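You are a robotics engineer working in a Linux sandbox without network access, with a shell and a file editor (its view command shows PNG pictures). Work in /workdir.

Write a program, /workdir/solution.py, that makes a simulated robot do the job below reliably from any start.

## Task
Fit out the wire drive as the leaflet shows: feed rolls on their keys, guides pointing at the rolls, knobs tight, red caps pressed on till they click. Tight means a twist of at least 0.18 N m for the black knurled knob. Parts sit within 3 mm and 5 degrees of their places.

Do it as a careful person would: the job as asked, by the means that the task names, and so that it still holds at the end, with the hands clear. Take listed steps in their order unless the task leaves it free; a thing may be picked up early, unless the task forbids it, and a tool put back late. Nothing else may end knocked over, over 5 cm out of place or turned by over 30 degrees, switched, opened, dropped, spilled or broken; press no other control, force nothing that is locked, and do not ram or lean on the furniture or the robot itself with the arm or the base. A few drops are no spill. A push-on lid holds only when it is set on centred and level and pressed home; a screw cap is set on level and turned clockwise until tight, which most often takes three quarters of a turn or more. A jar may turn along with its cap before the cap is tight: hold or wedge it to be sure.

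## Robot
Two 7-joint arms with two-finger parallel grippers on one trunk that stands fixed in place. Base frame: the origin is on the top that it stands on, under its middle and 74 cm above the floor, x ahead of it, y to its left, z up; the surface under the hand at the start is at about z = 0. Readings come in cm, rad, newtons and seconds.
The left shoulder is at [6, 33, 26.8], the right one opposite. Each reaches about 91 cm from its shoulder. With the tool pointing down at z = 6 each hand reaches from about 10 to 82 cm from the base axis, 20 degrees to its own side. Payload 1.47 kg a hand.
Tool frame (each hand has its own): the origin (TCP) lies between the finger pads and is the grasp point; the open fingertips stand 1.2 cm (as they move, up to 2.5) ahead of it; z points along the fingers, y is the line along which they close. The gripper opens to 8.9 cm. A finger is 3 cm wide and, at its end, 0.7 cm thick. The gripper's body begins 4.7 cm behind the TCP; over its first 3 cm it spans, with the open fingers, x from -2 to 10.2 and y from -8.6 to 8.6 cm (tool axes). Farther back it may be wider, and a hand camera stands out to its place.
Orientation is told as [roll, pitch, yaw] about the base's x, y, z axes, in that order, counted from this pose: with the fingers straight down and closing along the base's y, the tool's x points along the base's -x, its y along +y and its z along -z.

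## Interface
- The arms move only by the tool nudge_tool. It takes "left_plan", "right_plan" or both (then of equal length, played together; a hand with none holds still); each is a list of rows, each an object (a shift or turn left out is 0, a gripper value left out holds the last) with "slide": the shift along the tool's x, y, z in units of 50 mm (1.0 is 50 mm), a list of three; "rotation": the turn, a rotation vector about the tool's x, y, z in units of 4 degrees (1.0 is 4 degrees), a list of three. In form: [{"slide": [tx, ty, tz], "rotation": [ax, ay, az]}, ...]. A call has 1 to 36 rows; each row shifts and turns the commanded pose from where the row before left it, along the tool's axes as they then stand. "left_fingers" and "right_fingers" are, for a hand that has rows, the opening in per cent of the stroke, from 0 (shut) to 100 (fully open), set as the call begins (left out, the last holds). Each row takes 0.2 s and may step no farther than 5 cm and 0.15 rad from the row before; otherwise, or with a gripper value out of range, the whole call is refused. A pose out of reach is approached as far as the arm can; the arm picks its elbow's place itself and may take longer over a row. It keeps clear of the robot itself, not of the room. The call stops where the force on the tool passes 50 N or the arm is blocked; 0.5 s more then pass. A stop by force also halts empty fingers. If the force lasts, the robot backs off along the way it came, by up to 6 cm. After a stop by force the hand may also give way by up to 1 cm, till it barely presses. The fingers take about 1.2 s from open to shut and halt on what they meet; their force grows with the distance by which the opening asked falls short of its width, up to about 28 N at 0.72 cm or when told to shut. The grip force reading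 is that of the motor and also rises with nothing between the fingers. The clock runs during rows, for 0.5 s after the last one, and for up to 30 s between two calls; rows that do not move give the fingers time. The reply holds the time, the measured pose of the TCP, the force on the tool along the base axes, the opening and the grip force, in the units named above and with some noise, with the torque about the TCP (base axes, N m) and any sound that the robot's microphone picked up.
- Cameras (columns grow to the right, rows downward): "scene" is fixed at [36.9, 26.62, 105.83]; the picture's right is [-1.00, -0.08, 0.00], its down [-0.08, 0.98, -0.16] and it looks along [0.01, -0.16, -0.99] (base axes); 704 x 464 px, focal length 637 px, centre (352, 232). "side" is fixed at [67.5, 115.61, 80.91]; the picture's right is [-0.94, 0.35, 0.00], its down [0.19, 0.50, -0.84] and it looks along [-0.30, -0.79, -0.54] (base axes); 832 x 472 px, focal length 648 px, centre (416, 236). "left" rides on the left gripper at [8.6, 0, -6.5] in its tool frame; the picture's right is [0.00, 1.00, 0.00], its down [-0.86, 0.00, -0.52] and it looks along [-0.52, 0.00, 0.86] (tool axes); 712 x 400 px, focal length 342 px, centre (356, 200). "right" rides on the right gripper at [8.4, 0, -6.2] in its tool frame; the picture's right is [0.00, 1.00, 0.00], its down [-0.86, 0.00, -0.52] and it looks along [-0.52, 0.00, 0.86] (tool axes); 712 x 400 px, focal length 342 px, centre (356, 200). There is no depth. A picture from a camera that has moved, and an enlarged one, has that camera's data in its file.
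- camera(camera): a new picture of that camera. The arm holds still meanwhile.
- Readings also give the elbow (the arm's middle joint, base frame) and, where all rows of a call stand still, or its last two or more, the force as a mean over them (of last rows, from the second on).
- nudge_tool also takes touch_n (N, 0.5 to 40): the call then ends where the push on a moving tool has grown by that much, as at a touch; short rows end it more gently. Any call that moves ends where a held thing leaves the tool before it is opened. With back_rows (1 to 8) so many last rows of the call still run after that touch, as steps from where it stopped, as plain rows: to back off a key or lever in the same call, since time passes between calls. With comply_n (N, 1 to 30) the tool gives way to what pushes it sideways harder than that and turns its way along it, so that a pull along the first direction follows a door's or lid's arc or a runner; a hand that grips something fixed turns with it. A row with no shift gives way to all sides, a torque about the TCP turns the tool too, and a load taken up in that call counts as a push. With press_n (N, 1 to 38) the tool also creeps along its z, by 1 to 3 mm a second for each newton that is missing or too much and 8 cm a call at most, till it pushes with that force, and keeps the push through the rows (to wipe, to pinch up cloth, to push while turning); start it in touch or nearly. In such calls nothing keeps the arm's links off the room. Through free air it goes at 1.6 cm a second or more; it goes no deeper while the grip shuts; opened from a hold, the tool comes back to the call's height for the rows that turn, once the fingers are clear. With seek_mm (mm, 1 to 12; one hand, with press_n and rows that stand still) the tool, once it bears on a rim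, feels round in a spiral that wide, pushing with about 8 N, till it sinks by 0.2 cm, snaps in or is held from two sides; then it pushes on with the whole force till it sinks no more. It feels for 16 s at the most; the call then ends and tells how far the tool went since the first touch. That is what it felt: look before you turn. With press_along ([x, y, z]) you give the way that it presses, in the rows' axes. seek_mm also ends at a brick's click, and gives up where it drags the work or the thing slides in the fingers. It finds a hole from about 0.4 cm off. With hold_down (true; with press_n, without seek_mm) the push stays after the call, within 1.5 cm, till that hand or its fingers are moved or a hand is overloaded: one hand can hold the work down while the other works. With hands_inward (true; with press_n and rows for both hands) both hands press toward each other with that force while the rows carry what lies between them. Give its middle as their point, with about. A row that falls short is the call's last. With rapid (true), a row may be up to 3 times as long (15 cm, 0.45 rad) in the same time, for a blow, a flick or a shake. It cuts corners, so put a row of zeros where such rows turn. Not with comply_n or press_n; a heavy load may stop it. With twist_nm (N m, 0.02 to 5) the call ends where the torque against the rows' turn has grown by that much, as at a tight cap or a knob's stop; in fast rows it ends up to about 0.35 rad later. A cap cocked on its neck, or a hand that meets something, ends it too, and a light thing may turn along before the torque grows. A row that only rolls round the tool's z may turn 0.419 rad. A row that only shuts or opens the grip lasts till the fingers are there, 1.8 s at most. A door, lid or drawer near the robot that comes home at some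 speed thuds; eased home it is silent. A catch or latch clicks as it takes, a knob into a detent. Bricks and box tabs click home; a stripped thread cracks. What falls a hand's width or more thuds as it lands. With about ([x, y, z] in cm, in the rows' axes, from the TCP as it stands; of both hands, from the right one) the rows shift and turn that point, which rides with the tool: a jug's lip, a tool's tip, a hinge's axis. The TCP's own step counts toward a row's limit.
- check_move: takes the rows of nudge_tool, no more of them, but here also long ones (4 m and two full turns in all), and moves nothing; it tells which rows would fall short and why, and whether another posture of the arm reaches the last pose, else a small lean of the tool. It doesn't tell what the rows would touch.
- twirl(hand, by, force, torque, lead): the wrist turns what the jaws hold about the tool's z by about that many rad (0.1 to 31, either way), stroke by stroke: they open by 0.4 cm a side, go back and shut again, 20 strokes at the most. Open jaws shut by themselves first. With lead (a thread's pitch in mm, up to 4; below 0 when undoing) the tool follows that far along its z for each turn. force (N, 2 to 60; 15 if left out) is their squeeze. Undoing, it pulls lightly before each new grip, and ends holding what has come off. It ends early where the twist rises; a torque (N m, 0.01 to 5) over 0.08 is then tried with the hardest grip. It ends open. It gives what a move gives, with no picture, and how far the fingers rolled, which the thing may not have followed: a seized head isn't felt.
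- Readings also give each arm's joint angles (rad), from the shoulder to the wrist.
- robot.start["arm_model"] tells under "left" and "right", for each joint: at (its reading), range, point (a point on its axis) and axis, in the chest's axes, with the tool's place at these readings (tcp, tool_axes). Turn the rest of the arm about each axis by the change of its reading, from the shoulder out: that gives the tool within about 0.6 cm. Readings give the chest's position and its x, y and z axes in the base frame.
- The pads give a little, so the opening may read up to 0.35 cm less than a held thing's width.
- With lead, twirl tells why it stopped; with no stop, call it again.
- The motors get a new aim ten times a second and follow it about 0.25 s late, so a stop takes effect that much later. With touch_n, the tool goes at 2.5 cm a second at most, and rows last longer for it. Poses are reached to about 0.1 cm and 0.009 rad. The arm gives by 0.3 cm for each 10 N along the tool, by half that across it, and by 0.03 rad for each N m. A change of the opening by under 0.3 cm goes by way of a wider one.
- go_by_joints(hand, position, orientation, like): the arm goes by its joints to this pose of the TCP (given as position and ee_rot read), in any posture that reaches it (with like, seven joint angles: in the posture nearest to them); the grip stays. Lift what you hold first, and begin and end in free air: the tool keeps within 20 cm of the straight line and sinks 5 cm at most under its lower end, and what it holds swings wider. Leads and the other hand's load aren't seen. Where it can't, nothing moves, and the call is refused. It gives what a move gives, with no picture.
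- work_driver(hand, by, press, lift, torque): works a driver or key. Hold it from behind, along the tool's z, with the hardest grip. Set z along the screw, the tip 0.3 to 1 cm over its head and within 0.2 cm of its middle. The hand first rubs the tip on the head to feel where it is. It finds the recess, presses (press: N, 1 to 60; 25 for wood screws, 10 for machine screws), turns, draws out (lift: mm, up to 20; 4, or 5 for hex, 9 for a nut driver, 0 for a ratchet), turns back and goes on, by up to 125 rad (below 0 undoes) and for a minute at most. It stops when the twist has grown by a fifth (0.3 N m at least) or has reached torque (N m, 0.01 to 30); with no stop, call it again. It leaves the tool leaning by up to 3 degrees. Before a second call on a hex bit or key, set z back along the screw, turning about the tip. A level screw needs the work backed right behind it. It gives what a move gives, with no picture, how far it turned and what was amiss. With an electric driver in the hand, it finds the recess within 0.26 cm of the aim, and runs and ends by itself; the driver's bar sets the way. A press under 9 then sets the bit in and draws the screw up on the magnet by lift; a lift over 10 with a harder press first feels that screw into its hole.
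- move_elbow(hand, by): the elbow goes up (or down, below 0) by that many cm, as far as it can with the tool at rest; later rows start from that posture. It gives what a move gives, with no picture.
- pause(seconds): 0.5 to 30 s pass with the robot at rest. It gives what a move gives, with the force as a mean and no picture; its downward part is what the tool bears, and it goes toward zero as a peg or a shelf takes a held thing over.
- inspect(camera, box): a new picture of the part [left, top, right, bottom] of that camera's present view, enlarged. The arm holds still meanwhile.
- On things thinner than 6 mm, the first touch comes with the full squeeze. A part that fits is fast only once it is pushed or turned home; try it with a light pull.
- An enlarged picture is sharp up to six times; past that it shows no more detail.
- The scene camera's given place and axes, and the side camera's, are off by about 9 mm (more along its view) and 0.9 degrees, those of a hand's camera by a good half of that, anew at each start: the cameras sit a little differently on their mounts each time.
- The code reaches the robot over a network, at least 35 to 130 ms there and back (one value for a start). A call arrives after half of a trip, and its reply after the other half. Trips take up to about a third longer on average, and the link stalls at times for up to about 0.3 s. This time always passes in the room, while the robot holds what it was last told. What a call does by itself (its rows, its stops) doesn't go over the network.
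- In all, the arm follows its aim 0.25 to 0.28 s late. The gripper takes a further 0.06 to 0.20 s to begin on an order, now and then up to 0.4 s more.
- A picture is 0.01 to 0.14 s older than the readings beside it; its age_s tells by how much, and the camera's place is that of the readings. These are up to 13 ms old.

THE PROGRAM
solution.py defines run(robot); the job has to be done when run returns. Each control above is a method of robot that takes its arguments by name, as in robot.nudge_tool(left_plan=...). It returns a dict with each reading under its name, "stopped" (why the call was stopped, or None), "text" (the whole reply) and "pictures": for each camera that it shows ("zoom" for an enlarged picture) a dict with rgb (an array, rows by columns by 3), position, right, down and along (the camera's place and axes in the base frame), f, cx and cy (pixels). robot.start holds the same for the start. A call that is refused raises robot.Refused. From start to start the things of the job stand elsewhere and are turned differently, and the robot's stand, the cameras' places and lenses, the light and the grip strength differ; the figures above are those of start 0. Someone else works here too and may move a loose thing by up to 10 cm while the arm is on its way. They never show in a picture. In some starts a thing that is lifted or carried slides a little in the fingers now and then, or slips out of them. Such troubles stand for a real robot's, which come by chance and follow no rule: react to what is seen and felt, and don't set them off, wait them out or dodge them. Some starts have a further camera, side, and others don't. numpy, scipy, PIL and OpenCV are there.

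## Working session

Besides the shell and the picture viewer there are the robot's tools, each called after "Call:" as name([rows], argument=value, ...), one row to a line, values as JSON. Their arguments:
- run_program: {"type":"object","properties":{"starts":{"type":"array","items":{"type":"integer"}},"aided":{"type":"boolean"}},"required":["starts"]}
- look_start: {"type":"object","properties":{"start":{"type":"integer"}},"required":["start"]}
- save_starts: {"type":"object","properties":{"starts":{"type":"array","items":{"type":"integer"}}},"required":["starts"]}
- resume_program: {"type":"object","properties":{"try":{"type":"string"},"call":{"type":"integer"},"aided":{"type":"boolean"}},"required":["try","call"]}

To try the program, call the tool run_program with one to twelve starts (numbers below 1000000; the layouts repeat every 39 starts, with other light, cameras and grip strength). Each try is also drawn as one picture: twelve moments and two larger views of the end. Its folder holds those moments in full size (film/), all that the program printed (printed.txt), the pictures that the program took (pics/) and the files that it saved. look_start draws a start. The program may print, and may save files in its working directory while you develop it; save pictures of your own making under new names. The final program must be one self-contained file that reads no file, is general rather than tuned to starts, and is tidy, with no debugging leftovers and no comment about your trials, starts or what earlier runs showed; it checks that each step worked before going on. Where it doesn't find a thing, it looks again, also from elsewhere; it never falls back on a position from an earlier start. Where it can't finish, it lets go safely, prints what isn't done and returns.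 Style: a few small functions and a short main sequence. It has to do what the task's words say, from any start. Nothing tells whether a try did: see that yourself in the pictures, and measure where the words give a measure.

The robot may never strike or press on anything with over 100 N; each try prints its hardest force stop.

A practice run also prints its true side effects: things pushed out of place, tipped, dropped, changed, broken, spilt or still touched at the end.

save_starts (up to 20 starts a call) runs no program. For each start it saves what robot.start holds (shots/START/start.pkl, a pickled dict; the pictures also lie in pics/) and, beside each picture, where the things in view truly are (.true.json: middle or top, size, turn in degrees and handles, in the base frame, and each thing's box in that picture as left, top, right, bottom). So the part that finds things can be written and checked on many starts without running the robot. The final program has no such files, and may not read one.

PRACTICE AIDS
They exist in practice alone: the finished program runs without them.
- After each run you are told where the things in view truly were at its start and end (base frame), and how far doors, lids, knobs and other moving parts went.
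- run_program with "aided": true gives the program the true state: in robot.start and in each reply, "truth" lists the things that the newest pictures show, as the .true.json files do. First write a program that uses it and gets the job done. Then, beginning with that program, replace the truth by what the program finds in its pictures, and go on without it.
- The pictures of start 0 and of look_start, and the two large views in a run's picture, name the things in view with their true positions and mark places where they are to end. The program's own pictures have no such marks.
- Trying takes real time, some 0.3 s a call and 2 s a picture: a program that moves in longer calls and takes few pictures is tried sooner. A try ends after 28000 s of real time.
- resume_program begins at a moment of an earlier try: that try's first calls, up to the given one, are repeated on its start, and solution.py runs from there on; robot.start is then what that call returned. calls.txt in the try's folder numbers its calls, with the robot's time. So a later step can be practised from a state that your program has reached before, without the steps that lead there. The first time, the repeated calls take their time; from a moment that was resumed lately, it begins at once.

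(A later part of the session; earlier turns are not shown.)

Call:
run_program(starts=[1084,1048,1049,1050,1051,1052,1053,1054,1055,1056,1057,1058])

```text
start 1084: the program ran to its end; ended at 1112 s after 505 calls; force stops 0; side effects: none; picture: runs/042_start1084/film.png
truly, at the start (base frame, cm): silver feed roll middle [12.5, -9.9, 0.6], turned -127.0 degrees; black pressure roll middle [25.9, 1.1, 0.6], turned 101.0 degrees; silver feed roll middle [-5.9, 6.0, 0.6], turned 99.0 degrees; black pressure roll middle [16.2, 6.8, 0.6], turned 36.0 degrees; yellow bridge middle [8.4, 11.8, 0.5], turned 0.0 degrees; green inlet guide middle [42.4, -15.6, 2.0], turned 45.0 degrees; white double guide middle [44.9, -18.7, 2.0], turned 45.0 degrees; brass outlet guide middle [49.6, -18.9, 1.8], turned -161.0 degrees; black knurled knob middle [23.2, -38.0, 1.3], turned 63.0 degrees; red axle cap middle [30.0, -29.7, 0.8], turned 120.0 degrees; black knurled knob middle [29.4, -22.6, 1.3], turned 88.0 degrees; red axle cap middle [37.2, -28.7, 0.8], turned -11.0 degrees; leaflet middle [47.1, 10.9, 13.3], turned -60.0 degrees
truly, at the end (base frame, cm): silver feed roll middle [22.1, -8.5, 8.7], turned -136.0 degrees; black pressure roll middle [29.5, -10.6, 8.7], turned 71.0 degrees; silver feed roll middle [26.8, -13.3, 8.7], turned -74.0 degrees; black pressure roll middle [24.7, -5.8, 8.7], turned -29.0 degrees; yellow bridge middle [27.2, -8.2, 9.8], turned 135.0 degrees; green inlet guide middle [20.6, -4.3, 8.6], turned -44.0 degrees; white double guide middle [25.8, -9.5, 8.6], turned -45.0 degrees; brass outlet guide middle [30.6, -14.4, 8.6], turned 135.0 degrees; black knurled knob middle [26.9, -13.3, 10.6], turned -169.0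 degrees; red axle cap middle [29.6, -10.6, 11.1], turned 151.0 degrees; black knurled knob middle [22.1, -8.5, 10.6], turned 115.0 degrees; red axle cap middle [24.7, -5.8, 11.1], turned 94.0 degrees
The drive is fitted out.

start 1048: the program ran to its end; ended at 967 s after 424 calls; force stops 0; side effects: none; picture: runs/042_start1048/film.png
truly, at the start (base frame, cm): silver feed roll middle [11.8, -9.9, 0.6], turned 152.0 degrees; black pressure roll middle [36.1, -3.7, 0.6], turned -5.0 degrees; silver feed roll middle [27.2, 11.4, 0.6], turned 108.0 degrees; black pressure roll middle [41.0, 2.2, 0.6], turned 117.0 degrees; yellow bridge middle [41.4, -9.1, 0.5], turned -96.0 degrees; green inlet guide middle [40.7, -32.8, 1.8], turned -138.0 degrees; white double guide middle [38.5, -40.0, 2.0], turned 0.0 degrees; brass outlet guide middle [39.5, -44.0, 2.0], turned 0.0 degrees; black knurled knob middle [19.1, -15.0, 1.3], turned -67.0 degrees; red axle cap middle [26.7, -41.1, 0.8], turned -75.0 degrees; black knurled knob middle [18.6, -30.7, 1.3], turned -106.0 degrees; red axle cap middle [22.9, -43.1, 0.8], turned 16.0 degrees; leaflet middle [56.1, -24.5, 13.3], turned -87.0 degrees
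truly, at the end (base frame, cm): silver feed roll middle [29.6, -23.4, 8.7], turned -118.0 degrees; black pressure roll middle [33.4, -16.6, 8.7], turned 40.0 degrees; silver feed roll middle [29.6, -16.6, 8.7], turned 180.0 degrees; black pressure roll middle [33.4, -23.4, 8.7], turned 103.0 degrees; yellow bridge middle [33.4, -20.0, 9.8], turned -90.0 degrees; green inlet guide middle [31.5, -12.6, 8.6], turned -90.0 degrees; white double guide middle [31.5, -20.0, 8.6], turned -90.0 degrees; brass outlet guide middle [31.5, -26.8, 8.6], turned 90.0 degrees; black knurled knob middle [29.6, -16.6, 10.6], turned -70.0 degrees; red axle cap middle [33.4, -16.6, 11.2], turned -15.0 degrees; black knurled knob middle [29.6, -23.4, 10.6], turned -103.0 degrees; red axle cap middle [33.4, -23.4, 11.1], turned 76.0 degrees
The drive is fitted out.

start 1049: the program ran to its end; ended at 1105 s after 522 calls; force stops 0; side effects: none; picture: runs/042_start1049/film.png
truly, at the start (base frame, cm): silver feed roll middle [19.2, -33.4, 0.6], turned 136.0 degrees; black pressure roll middle [25.0, -30.1, 0.6], turned 38.0 degrees; silver feed roll middle [26.4, -8.6, 0.6], turned -50.0 degrees; black pressure roll middle [15.6, -15.4, 0.6], turned -33.0 degrees; yellow bridge middle [17.1, 3.7, 0.5], turned 89.0 degrees; green inlet guide middle [47.4, -21.5, 1.8], turned -19.0 degrees; white double guide middle [63.3, -35.5, 1.8], turned 82.0 degrees; brass outlet guide middle [55.6, -46.0, 1.8], turned 117.0 degrees; black knurled knob middle [26.2, -43.0, 1.3], turned -72.0 degrees; red axle cap middle [30.5, -38.4, 0.8], turned -167.0 degrees; black knurled knob middle [44.0, -39.4, 1.3], turned 64.0 degrees; red axle cap middle [57.8, -31.1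, 0.8], turned -91.0 degrees; leaflet middle [44.0, 1.1, 13.3], turned -46.0 degrees
truly, at the end (base frame, cm): silver feed roll middle [33.9, -27.5, 8.7], turned -74.0 degrees; black pressure roll middle [36.6, -24.7, 8.7], turned 23.0 degrees; silver feed roll middle [29.1, -22.7, 8.7], turned -135.0 degrees; black pressure roll middle [31.8, -19.9, 8.7], turned 148.0 degrees; yellow bridge middle [34.2, -22.3, 9.8], turned -45.0 degrees; green inlet guide middle [27.7, -18.5, 8.6], turned -45.0 degrees; white double guide middle [32.9, -23.7, 8.6], turned 134.0 degrees; brass outlet guide middle [37.7, -28.5, 8.6], turned 135.0 degrees; black knurled knob middle [33.9, -27.4, 10.6], turned -123.0 degrees; red axle cap middle [31.8, -19.9, 11.2], turned -166.0 degrees; black knurled knob middle [29.1, -22.6, 10.6], turned 57.0 degrees; red axle cap middle [36.6, -24.8, 11.1], turned -105.0 degrees
Trying again: the right hand did not arrive (stopped in row 2 (right hand): the held thing left the tool; the commanded pose is now the measured one).
Trying again: the right arm did not arrive (stopped (right hand): the held thing left the tool; the commanded pose is now the measured one).
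The drive is fitted out.

start 1050: the program ran to its end; ended at 995 s after 444 calls; force stops 0; side effects: none; picture: runs/042_start1050/film.png
truly, at the start (base frame, cm): silver feed roll middle [9.6, -15.2, 0.6], turned 118.0 degrees; black pressure roll middle [34.9, -5.8, 0.6], turned -110.0 degrees; silver feed roll middle [18.6, -6.4, 0.6], turned 44.0 degrees; black pressure roll middle [36.6, 3.1, 0.6], turned 82.0 degrees; yellow bridge middle [26.2, -7.2, 0.5], turned -87.0 degrees; green inlet guide middle [41.5, -35.0, 1.8], turned -175.0 degrees; white double guide middle [43.6, -43.4, 1.8], turned -30.0 degrees; brass outlet guide middle [39.5, -49.0, 2.0], turned 0.0 degrees; black knurled knob middle [19.3, -27.7, 1.3], turned -166.0 degrees; red axle cap middle [44.1, -29.6, 0.8], turned -117.0 degrees; black knurled knob middle [23.0, -47.9, 1.3], turned -156.0 degrees; red axle cap middle [34.2, -49.6, 0.8], turned -117.0 degrees; leaflet middle [60.8, -16.1, 13.3], turned -90.0 degrees
truly, at the end (base frame, cm): silver feed roll middle [29.6, -28.4, 8.7], turned -119.0 degrees; black pressure roll middle [33.4, -28.4, 8.7], turned 176.0 degrees; silver feed roll middle [29.6, -21.6, 8.7], turned 179.0 degrees; black pressure roll middle [33.4, -21.6, 8.7], turned -17.0 degrees; yellow bridge middle [33.4, -25.0, 9.8], turned 90.0 degrees; green inlet guide middle [31.5, -17.6, 8.6], turned -90.0 degrees; white double guide middle [31.5, -25.0, 8.6], turned 89.0 degrees; brass outlet guide middle [31.5, -31.8, 8.6], turned 90.0 degrees; black knurled knob middle [29.6, -28.4, 10.6], turned 102.0 degrees; red axle cap middle [33.4, -28.4, 11.2], turned -57.0 degrees; black knurled knob middle [29.6, -21.6, 10.6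], turned 45.0 degrees; red axle cap middle [33.4, -21.6, 11.2], turned 35.0 degrees
The drive is fitted out.

start 1051: the program ran to its end; ended at 912 s after 416 calls; force stops 0; side effects: none; picture: runs/042_start1051/film.png
truly, at the start (base frame, cm): silver feed roll middle [37.7, -0.9, 0.6], turned -135.0 degrees; black pressure roll middle [46.4, 2.5, 0.6], turned -174.0 degrees; silver feed roll middle [16.8, 3.9, 0.6], turned -158.0 degrees; black pressure roll middle [43.5, 9.7, 0.6], turned -128.0 degrees; yellow bridge middle [28.1, 12.2, 0.5], turned 172.0 degrees; green inlet guide middle [39.0, -31.3, 1.8], turned -94.0 degrees; white double guide middle [47.1, -39.4, 1.8], turned -172.0 degrees; brass outlet guide middle [35.0, -50.7, 1.8], turned -26.0 degrees; black knurled knob middle [18.3, -38.1, 1.3], turned -65.0 degrees; red axle cap middle [23.9, -34.8, 0.8], turned -167.0 degrees; black knurled knob middle [32.3, -42.5, 1.3], turned 96.0 degrees; red axle cap middle [40.0, -51.8, 0.8], turned 109.0 degrees; leaflet middle [63.4, -19.1, 13.3], turned -90.0 degrees
truly, at the end (base frame, cm): silver feed roll middle [29.6, -23.4, 8.7], turned -119.0 degrees; black pressure roll middle [33.4, -23.4, 8.7], turned -159.0 degrees; silver feed roll middle [29.6, -16.6, 8.7], turned 180.0 degrees; black pressure roll middle [33.4, -16.6, 8.7], turned -113.0 degrees; yellow bridge middle [33.4, -20.0, 9.8], turned 90.0 degrees; green inlet guide middle [31.5, -12.6, 8.6], turned -90.0 degrees; white double guide middle [31.5, -20.0, 8.6], turned -90.0 degrees; brass outlet guide middle [31.5, -26.8, 8.6], turned 90.0 degrees; black knurled knob middle [29.6, -23.4, 10.6], turned -59.0 degrees; red axle cap middle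 [33.4, -23.4, 11.1], turned 57.0 degrees; black knurled knob middle [29.6, -16.6, 10.6], turned 104.0 degrees; red axle cap middle [33.4, -16.6, 11.1], turned -131.0 degrees
The drive is fitted out.

start 1052: the program ran to its end; ended at 958 s after 439 calls; force stops 0; side effects: none; picture: runs/042_start1052/film.png
truly, at the start (base frame, cm): silver feed roll middle [10.7, -17.7, 0.6], turned -46.0 degrees; black pressure roll middle [43.4, -13.4, 0.6], turned -53.0 degrees; silver feed roll middle [30.7, -0.1, 0.6], turned 21.0 degrees; black pressure roll middle [24.3, -4.9, 0.6], turned -74.0 degrees; yellow bridge middle [17.6, -16.9, 0.5], turned 105.0 degrees; green inlet guide middle [44.3, -34.0, 1.8], turned 103.0 degrees; white double guide middle [38.5, -45.0, 2.0], turned 0.0 degrees; brass outlet guide middle [39.0, -53.5, 1.8], turned 139.0 degrees; black knurled knob middle [19.5, -39.1, 1.3], turned -142.0 degrees; red axle cap middle [27.1, -45.7, 0.8], turned -155.0 degrees; black knurled knob middle [21.3, -49.2, 1.3], turned 173.0 degrees; red axle cap middle [24.3, -56.6, 0.8], turned -116.0 degrees
truly, at the end (base frame, cm): silver feed roll middle [29.6, -28.4, 8.7], turned -119.0 degrees; black pressure roll middle [33.4, -21.6, 8.7], turned -8.0 degrees; silver feed roll middle [29.6, -21.6, 8.7], turned -180.0 degrees; black pressure roll middle [33.4, -28.4, 8.7], turned -119.0 degrees; yellow bridge middle [33.4, -25.0, 9.8], turned 90.0 degrees; green inlet guide middle [31.5, -17.6, 8.6], turned -90.0 degrees; white double guide middle [31.5, -25.0, 8.6], turned 90.0 degrees; brass outlet guide middle [31.5, -31.8, 8.6], turned 90.0 degrees; black knurled knob middle [29.6, -28.4, 10.6], turned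 -173.0 degrees; red axle cap middle [33.4, -28.4, 11.1], turned -139.0 degrees; black knurled knob middle [29.6, -21.6, 10.6], turned -102.0 degrees; red axle cap middle [33.4, -21.6, 11.2], turned 4.0 degrees
Trying again: the right arm did not arrive (stopped (right hand): the held thing left the tool; the commanded pose is now the measured one).
Trying again: the knob is not where it was seen.
The drive is fitted out.

start 1053: the program ran to its end; ended at 903 s after 415 calls; force stops 0; side effects: none; picture: runs/042_start1053/film.png
truly, at the start (base frame, cm): silver feed roll middle [33.3, 35.2, 0.6], turned 143.0 degrees; black pressure roll middle [46.7, 25.5, 0.6], turned -168.0 degrees; silver feed roll middle [42.2, 35.3, 0.6], turned 86.0 degrees; black pressure roll middle [58.0, 29.3, 0.6], turned -54.0 degrees; yellow bridge middle [26.6, 26.4, 0.5], turned -156.0 degrees; green inlet guide middle [30.9, -0.9, 1.8], turned 163.0 degrees; white double guide middle [33.8, -8.0, 1.8], turned -144.0 degrees; brass outlet guide middle [10.3, 2.4, 1.8], turned 40.0 degrees; black knurled knob middle [13.3, 15.2, 1.3], turned -151.0 degrees; red axle cap middle [13.2, -0.7, 0.8], turned -137.0 degrees; black knurled knob middle [21.3, 9.6, 1.3], turned -8.0 degrees; red axle cap middle [16.7, -17.8, 0.8], turned -129.0 degrees; leaflet middle [60.4, 3.7, 13.3], turned -135.0 degrees
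truly, at the end (base frame, cm): silver feed roll middle [33.9, 20.4, 8.7], turned 134.0 degrees; black pressure roll middle [31.8, 12.9, 8.7], turned 73.0 degrees; silver feed roll middle [29.2, 15.6, 8.7], turned -165.0 degrees; black pressure roll middle [36.6, 17.7, 8.7], turned -149.0 degrees; yellow bridge middle [34.2, 15.3, 9.8], turned -135.0 degrees; green inlet guide middle [38.1, 21.9, 8.6], turned -135.0 degrees; white double guide middle [32.8, 16.6, 8.6], turned -135.0 degrees; brass outlet guide middle [28.1, 11.8, 8.6], turned 45.0 degrees; black knurled knob middle [29.1, 15.6, 10.6], turned -24.0 degrees; red axle cap middle [36.6, 17.7, 11.2], turned 163.0 degrees; black knurled knob middle [33.9, 20.4, 10.6], turned 149.0 degrees; red axle cap middle [31.8, 12.9, 11.1], turned 22.0 degrees
The drive is fitted out.

start 1054: the program ran to its end; ended at 934 s after 408 calls; force stops 0; side effects: none; picture: runs/042_start1054/film.png
truly, at the start (base frame, cm): silver feed roll middle [20.2, -24.2, 0.6], turned -77.0 degrees; black pressure roll middle [24.1, 1.2, 0.6], turned -53.0 degrees; silver feed roll middle [15.9, 3.8, 0.6], turned -148.0 degrees; black pressure roll middle [8.7, 8.4, 0.6], turned -104.0 degrees; yellow bridge middle [47.4, -11.6, 0.5], turned 3.0 degrees; green inlet guide middle [49.4, -22.7, 2.0], turned 45.0 degrees; white double guide middle [52.0, -25.8, 2.0], turned 45.0 degrees; brass outlet guide middle [55.5, -27.9, 2.0], turned 45.0 degrees; black knurled knob middle [24.3, -20.1, 1.3], turned 147.0 degrees; red axle cap middle [31.3, -29.1, 0.8], turned -14.0 degrees; black knurled knob middle [41.0, -37.8, 1.3], turned -62.0 degrees; red axle cap middle [34.0, -38.9, 0.8], turned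 94.0 degrees; leaflet middle [58.9, 4.2, 13.3], turned -41.0 degrees
truly, at the end (base frame, cm): silver feed roll middle [33.9, -20.4, 8.7], turned -75.0 degrees; black pressure roll middle [31.8, -12.9, 8.7], turned -149.0 degrees; silver feed roll middle [29.1, -15.6, 8.7], turned -136.0 degrees; black pressure roll middle [36.6, -17.7, 8.7], turned 31.0 degrees; yellow bridge middle [34.2, -15.3, 9.8], turned -45.0 degrees; green inlet guide middle [27.6, -11.3, 8.6], turned -45.0 degrees; white double guide middle [32.8, -16.6, 8.6], turned 135.0 degrees; brass outlet guide middle [37.7, -21.4, 8.6], turned 135.0 degrees; black knurled knob middle [33.9, -20.4, 10.6], turned -177.0 degrees; red axle cap middle [36.6, -17.7, 11.1], turned -134.0 degrees; black knurled knob middle [29.1, -15.6, 10.6], turned -49.0 degrees; red axle cap middle [31.8, -12.9, 11.1], turned 154.0 degrees
The drive is fitted out.

start 1055: the program ran to its end; ended at 1535 s after 760 calls; force stops 0; side effects: none; picture: runs/042_start1055/film.png
truly, at the start (base frame, cm): silver feed roll middle [18.8, -38.7, 0.6], turned -60.0 degrees; black pressure roll middle [24.6, -11.7, 0.6], turned -27.0 degrees; silver feed roll middle [18.0, -20.6, 0.6], turned -161.0 degrees; black pressure roll middle [10.4, -11.8, 0.6], turned -111.0 degrees; yellow bridge middle [16.6, -2.2, 0.5], turned 114.0 degrees; green inlet guide middle [44.3, -33.1, 0.7], turned 122.0 degrees; white double guide middle [60.7, -20.5, 1.8], turned -11.0 degrees; brass outlet guide middle [62.3, -28.1, 1.8], turned -109.0 degrees; black knurled knob middle [38.0, -43.8, 1.3], turned -45.0 degrees; red axle cap middle [34.0, -40.4, 0.8], turned -64.0 degrees; black knurled knob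 middle [49.8, -49.7, 1.3], turned 69.0 degrees; red axle cap middle [43.7, -37.0, 0.8], turned -132.0 degrees; leaflet middle [46.2, 3.3, 13.3], turned -54.0 degrees
truly, at the end (base frame, cm): silver feed roll middle [29.1, -22.6, 8.7], turned -136.0 degrees; black pressure roll middle [31.8, -19.9, 8.7], turned -118.0 degrees; silver feed roll middle [33.9, -27.4, 8.7], turned -74.0 degrees; black pressure roll middle [36.6, -24.7, 8.7], turned -141.0 degrees; yellow bridge middle [34.2, -22.4, 9.8], turned -45.0 degrees; green inlet guide middle [27.6, -18.5, 8.6], turned -45.0 degrees; white double guide middle [32.9, -23.7, 8.6], turned -45.0 degrees; brass outlet guide middle [37.7, -28.5, 8.6], turned 135.0 degrees; black knurled knob middle [29.1, -22.6, 10.6], turned -66.0 degrees; red axle cap middle [31.8, -19.9, 11.1], turned -108.0 degrees; black knurled knob middle [33.9, -27.4, 10.6], turned 93.0 degrees; red axle cap middle [36.6, -24.8, 11.1], turned -71.0 degrees
Trying again: the right arm did not arrive (stopped (right hand): the held thing left the tool; the commanded pose is now the measured one).
Trying again: the right hand did not arrive (stopped in row 4 (right hand): the held thing left the tool; the commanded pose is now the measured one).
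Trying again: the left arm did not arrive (stopped (left hand): the held thing left the tool; the commanded pose is now the measured one).
The drive is fitted out.

start 1056: the program ran to its end; ended at 957 s after 423 calls; force stops 0; side effects: none; picture: runs/042_start1056/film.png
truly, at the start (base frame, cm): silver feed roll middle [14.1, 0.1, 0.6], turned 49.0 degrees; black pressure roll middle [30.1, -1.1, 0.6], turned 65.0 degrees; silver feed roll middle [18.5, -10.8, 0.6], turned 20.0 degrees; black pressure roll middle [16.4, 6.6, 0.6], turned -64.0 degrees; yellow bridge middle [7.6, -7.4, 0.5], turned 104.0 degrees; green inlet guide middle [49.4, -22.7, 2.0], turned 45.0 degrees; white double guide middle [63.7, -23.9, 1.8], turned -75.0 degrees; brass outlet guide middle [55.5, -27.9, 2.0], turned 45.0 degrees; black knurled knob middle [44.0, -35.4, 1.3], turned 51.0 degrees; red axle cap middle [46.5, -19.1, 0.8], turned 21.0 degrees; black knurled knob middle [54.0, -42.5, 1.3], turned -151.0 degrees; red axle cap middle [51.9, -32.2, 0.8], turned 86.0 degrees; leaflet middle [52.7, 3.7, 13.3], turned -53.0 degrees
truly, at the end (base frame, cm): silver feed roll middle [29.2, -15.6, 8.7], turned -135.0 degrees; black pressure roll middle [31.8, -12.8, 8.7], turned 46.0 degrees; silver feed roll middle [34.0, -20.4, 8.7], turned -74.0 degrees; black pressure roll middle [36.6, -17.7, 8.7], turned -95.0 degrees; yellow bridge middle [34.2, -15.3, 9.8], turned 135.0 degrees; green inlet guide middle [27.6, -11.4, 8.6], turned -45.0 degrees; white double guide middle [32.9, -16.6, 8.6], turned 135.0 degrees; brass outlet guide middle [37.7, -21.5, 8.6], turned 135.0 degrees; black knurled knob middle [29.1, -15.6, 10.6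], turned 45.0 degrees; red axle cap middle [31.8, -12.9, 11.1], turned -101.0 degrees; black knurled knob middle [33.9, -20.4, 10.6], turned -157.0 degrees; red axle cap middle [36.6, -17.7, 11.1], turned 111.0 degrees
Trying again: the left hand did not arrive (stopped in row 1 (left hand): the held thing left the tool; the commanded pose is now the measured one).
The drive is fitted out.

start 1057: the program ran to its end; ended at 950 s after 449 calls; force stops 0; side effects: none; picture: runs/042_start1057/film.png
truly, at the start (base frame, cm): silver feed roll middle [36.3, 41.2, 0.6], turned -180.0 degrees; black pressure roll middle [43.5, 36.9, 0.6], turned 6.0 degrees; silver feed roll middle [31.9, 53.3, 0.6], turned -158.0 degrees; black pressure roll middle [50.7, 39.2, 0.6], turned -160.0 degrees; yellow bridge middle [19.1, 37.6, 0.5], turned -88.0 degrees; green inlet guide middle [30.1, 8.1, 1.8], turned -110.0 degrees; white double guide middle [34.9, -0.5, 1.8], turned -150.0 degrees; brass outlet guide middle [27.8, -6.1, 1.8], turned 167.0 degrees; black knurled knob middle [10.4, 20.5, 1.3], turned 18.0 degrees; red axle cap middle [19.0, 13.5, 0.8], turned 163.0 degrees; black knurled knob middle [13.8, -6.1, 1.3], turned 6.0 degrees; red axle cap middle [9.5, 13.8, 0.8], turned 122.0 degrees; leaflet middle [62.1, 10.3, 13.3], turned -140.0 degrees
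truly, at the end (base frame, cm): silver feed roll middle [33.9, 27.5, 8.7], turned 134.0 degrees; black pressure roll middle [36.6, 24.8, 8.7], turned -39.0 degrees; silver feed roll middle [29.1, 22.6, 8.7], turned -163.0 degrees; black pressure roll middle [31.8, 19.9, 8.7], turned -163.0 degrees; yellow bridge middle [34.2, 22.3, 9.8], turned -135.0 degrees; green inlet guide middle [38.1, 28.9, 8.6], turned -135.0 degrees; white double guide middle [32.8, 23.7, 8.6], turned -135.0 degrees; brass outlet guide middle [28.1, 18.9, 8.6], turned 46.0 degrees; black knurled knob middle [29.1, 22.6, 10.6], turned -78.0 degrees; red axle cap middle [36.6, 24.8, 11.1], turned 178.0 degrees; black knurled knob middle [33.9, 27.4, 10.6], turned 74.0 degrees; red axle cap middle [31.8, 20.0, 11.1], turned 107.0 degrees
Trying again: the fingers did not get the feed roll.
The drive is fitted out.

start 1058: the program ran to its end; ended at 1110 s after 467 calls; force stops 0; side effects: none; picture: runs/042_start1058/film.png
truly, at the start (base frame, cm): silver feed roll middle [5.9, -14.8, 0.6], turned 86.0 degrees; black pressure roll middle [17.1, -14.2, 0.6], turned 66.0 degrees; silver feed roll middle [-10.9, -5.9, 0.6], turned 64.0 degrees; black pressure roll middle [8.1, 6.8, 0.6], turned 130.0 degrees; yellow bridge middle [19.1, 15.4, 0.5], turned -99.0 degrees; green inlet guide middle [40.2, -14.5, 1.8], turned -91.0 degrees; white double guide middle [44.9, -18.7, 2.0], turned 45.0 degrees; brass outlet guide middle [48.4, -20.9, 2.0], turned 45.0 degrees; black knurled knob middle [23.7, -24.9, 1.3], turned -117.0 degrees; red axle cap middle [29.4, -26.4, 0.8], turned -8.0 degrees; black knurled knob middle [42.3, -33.5, 1.3], turned 43.0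 degrees; red axle cap middle [37.2, -20.3, 0.8], turned 48.0 degrees; leaflet middle [54.3, 1.6, 13.3], turned -55.0 degrees
truly, at the end (base frame, cm): silver feed roll middle [22.1, -8.5, 8.7], turned -136.0 degrees; black pressure roll middle [29.5, -10.6, 8.7], turned 51.0 degrees; silver feed roll middle [26.9, -13.3, 8.7], turned -76.0 degrees; black pressure roll middle [24.8, -5.8, 8.7], turned 114.0 degrees; yellow bridge middle [27.2, -8.2, 9.8], turned 135.0 degrees; green inlet guide middle [20.5, -4.3, 8.6], turned -45.0 degrees; white double guide middle [25.8, -9.6, 8.6], turned -45.0 degrees; brass outlet guide middle [30.6, -14.4, 8.6], turned 135.0 degrees; black knurled knob middle [26.9, -13.3, 10.6], turned -30.0 degrees; red axle cap middle [29.6, -10.6, 11.1], turned 52.0 degrees; black knurled knob middle [22.1, -8.5, 10.6], turned 127.0 degrees; red axle cap middle [24.7, -5.8, 11.1], turned 136.0 degrees
Trying again: there is no clear way for the left arm.
The drive is fitted out.
```

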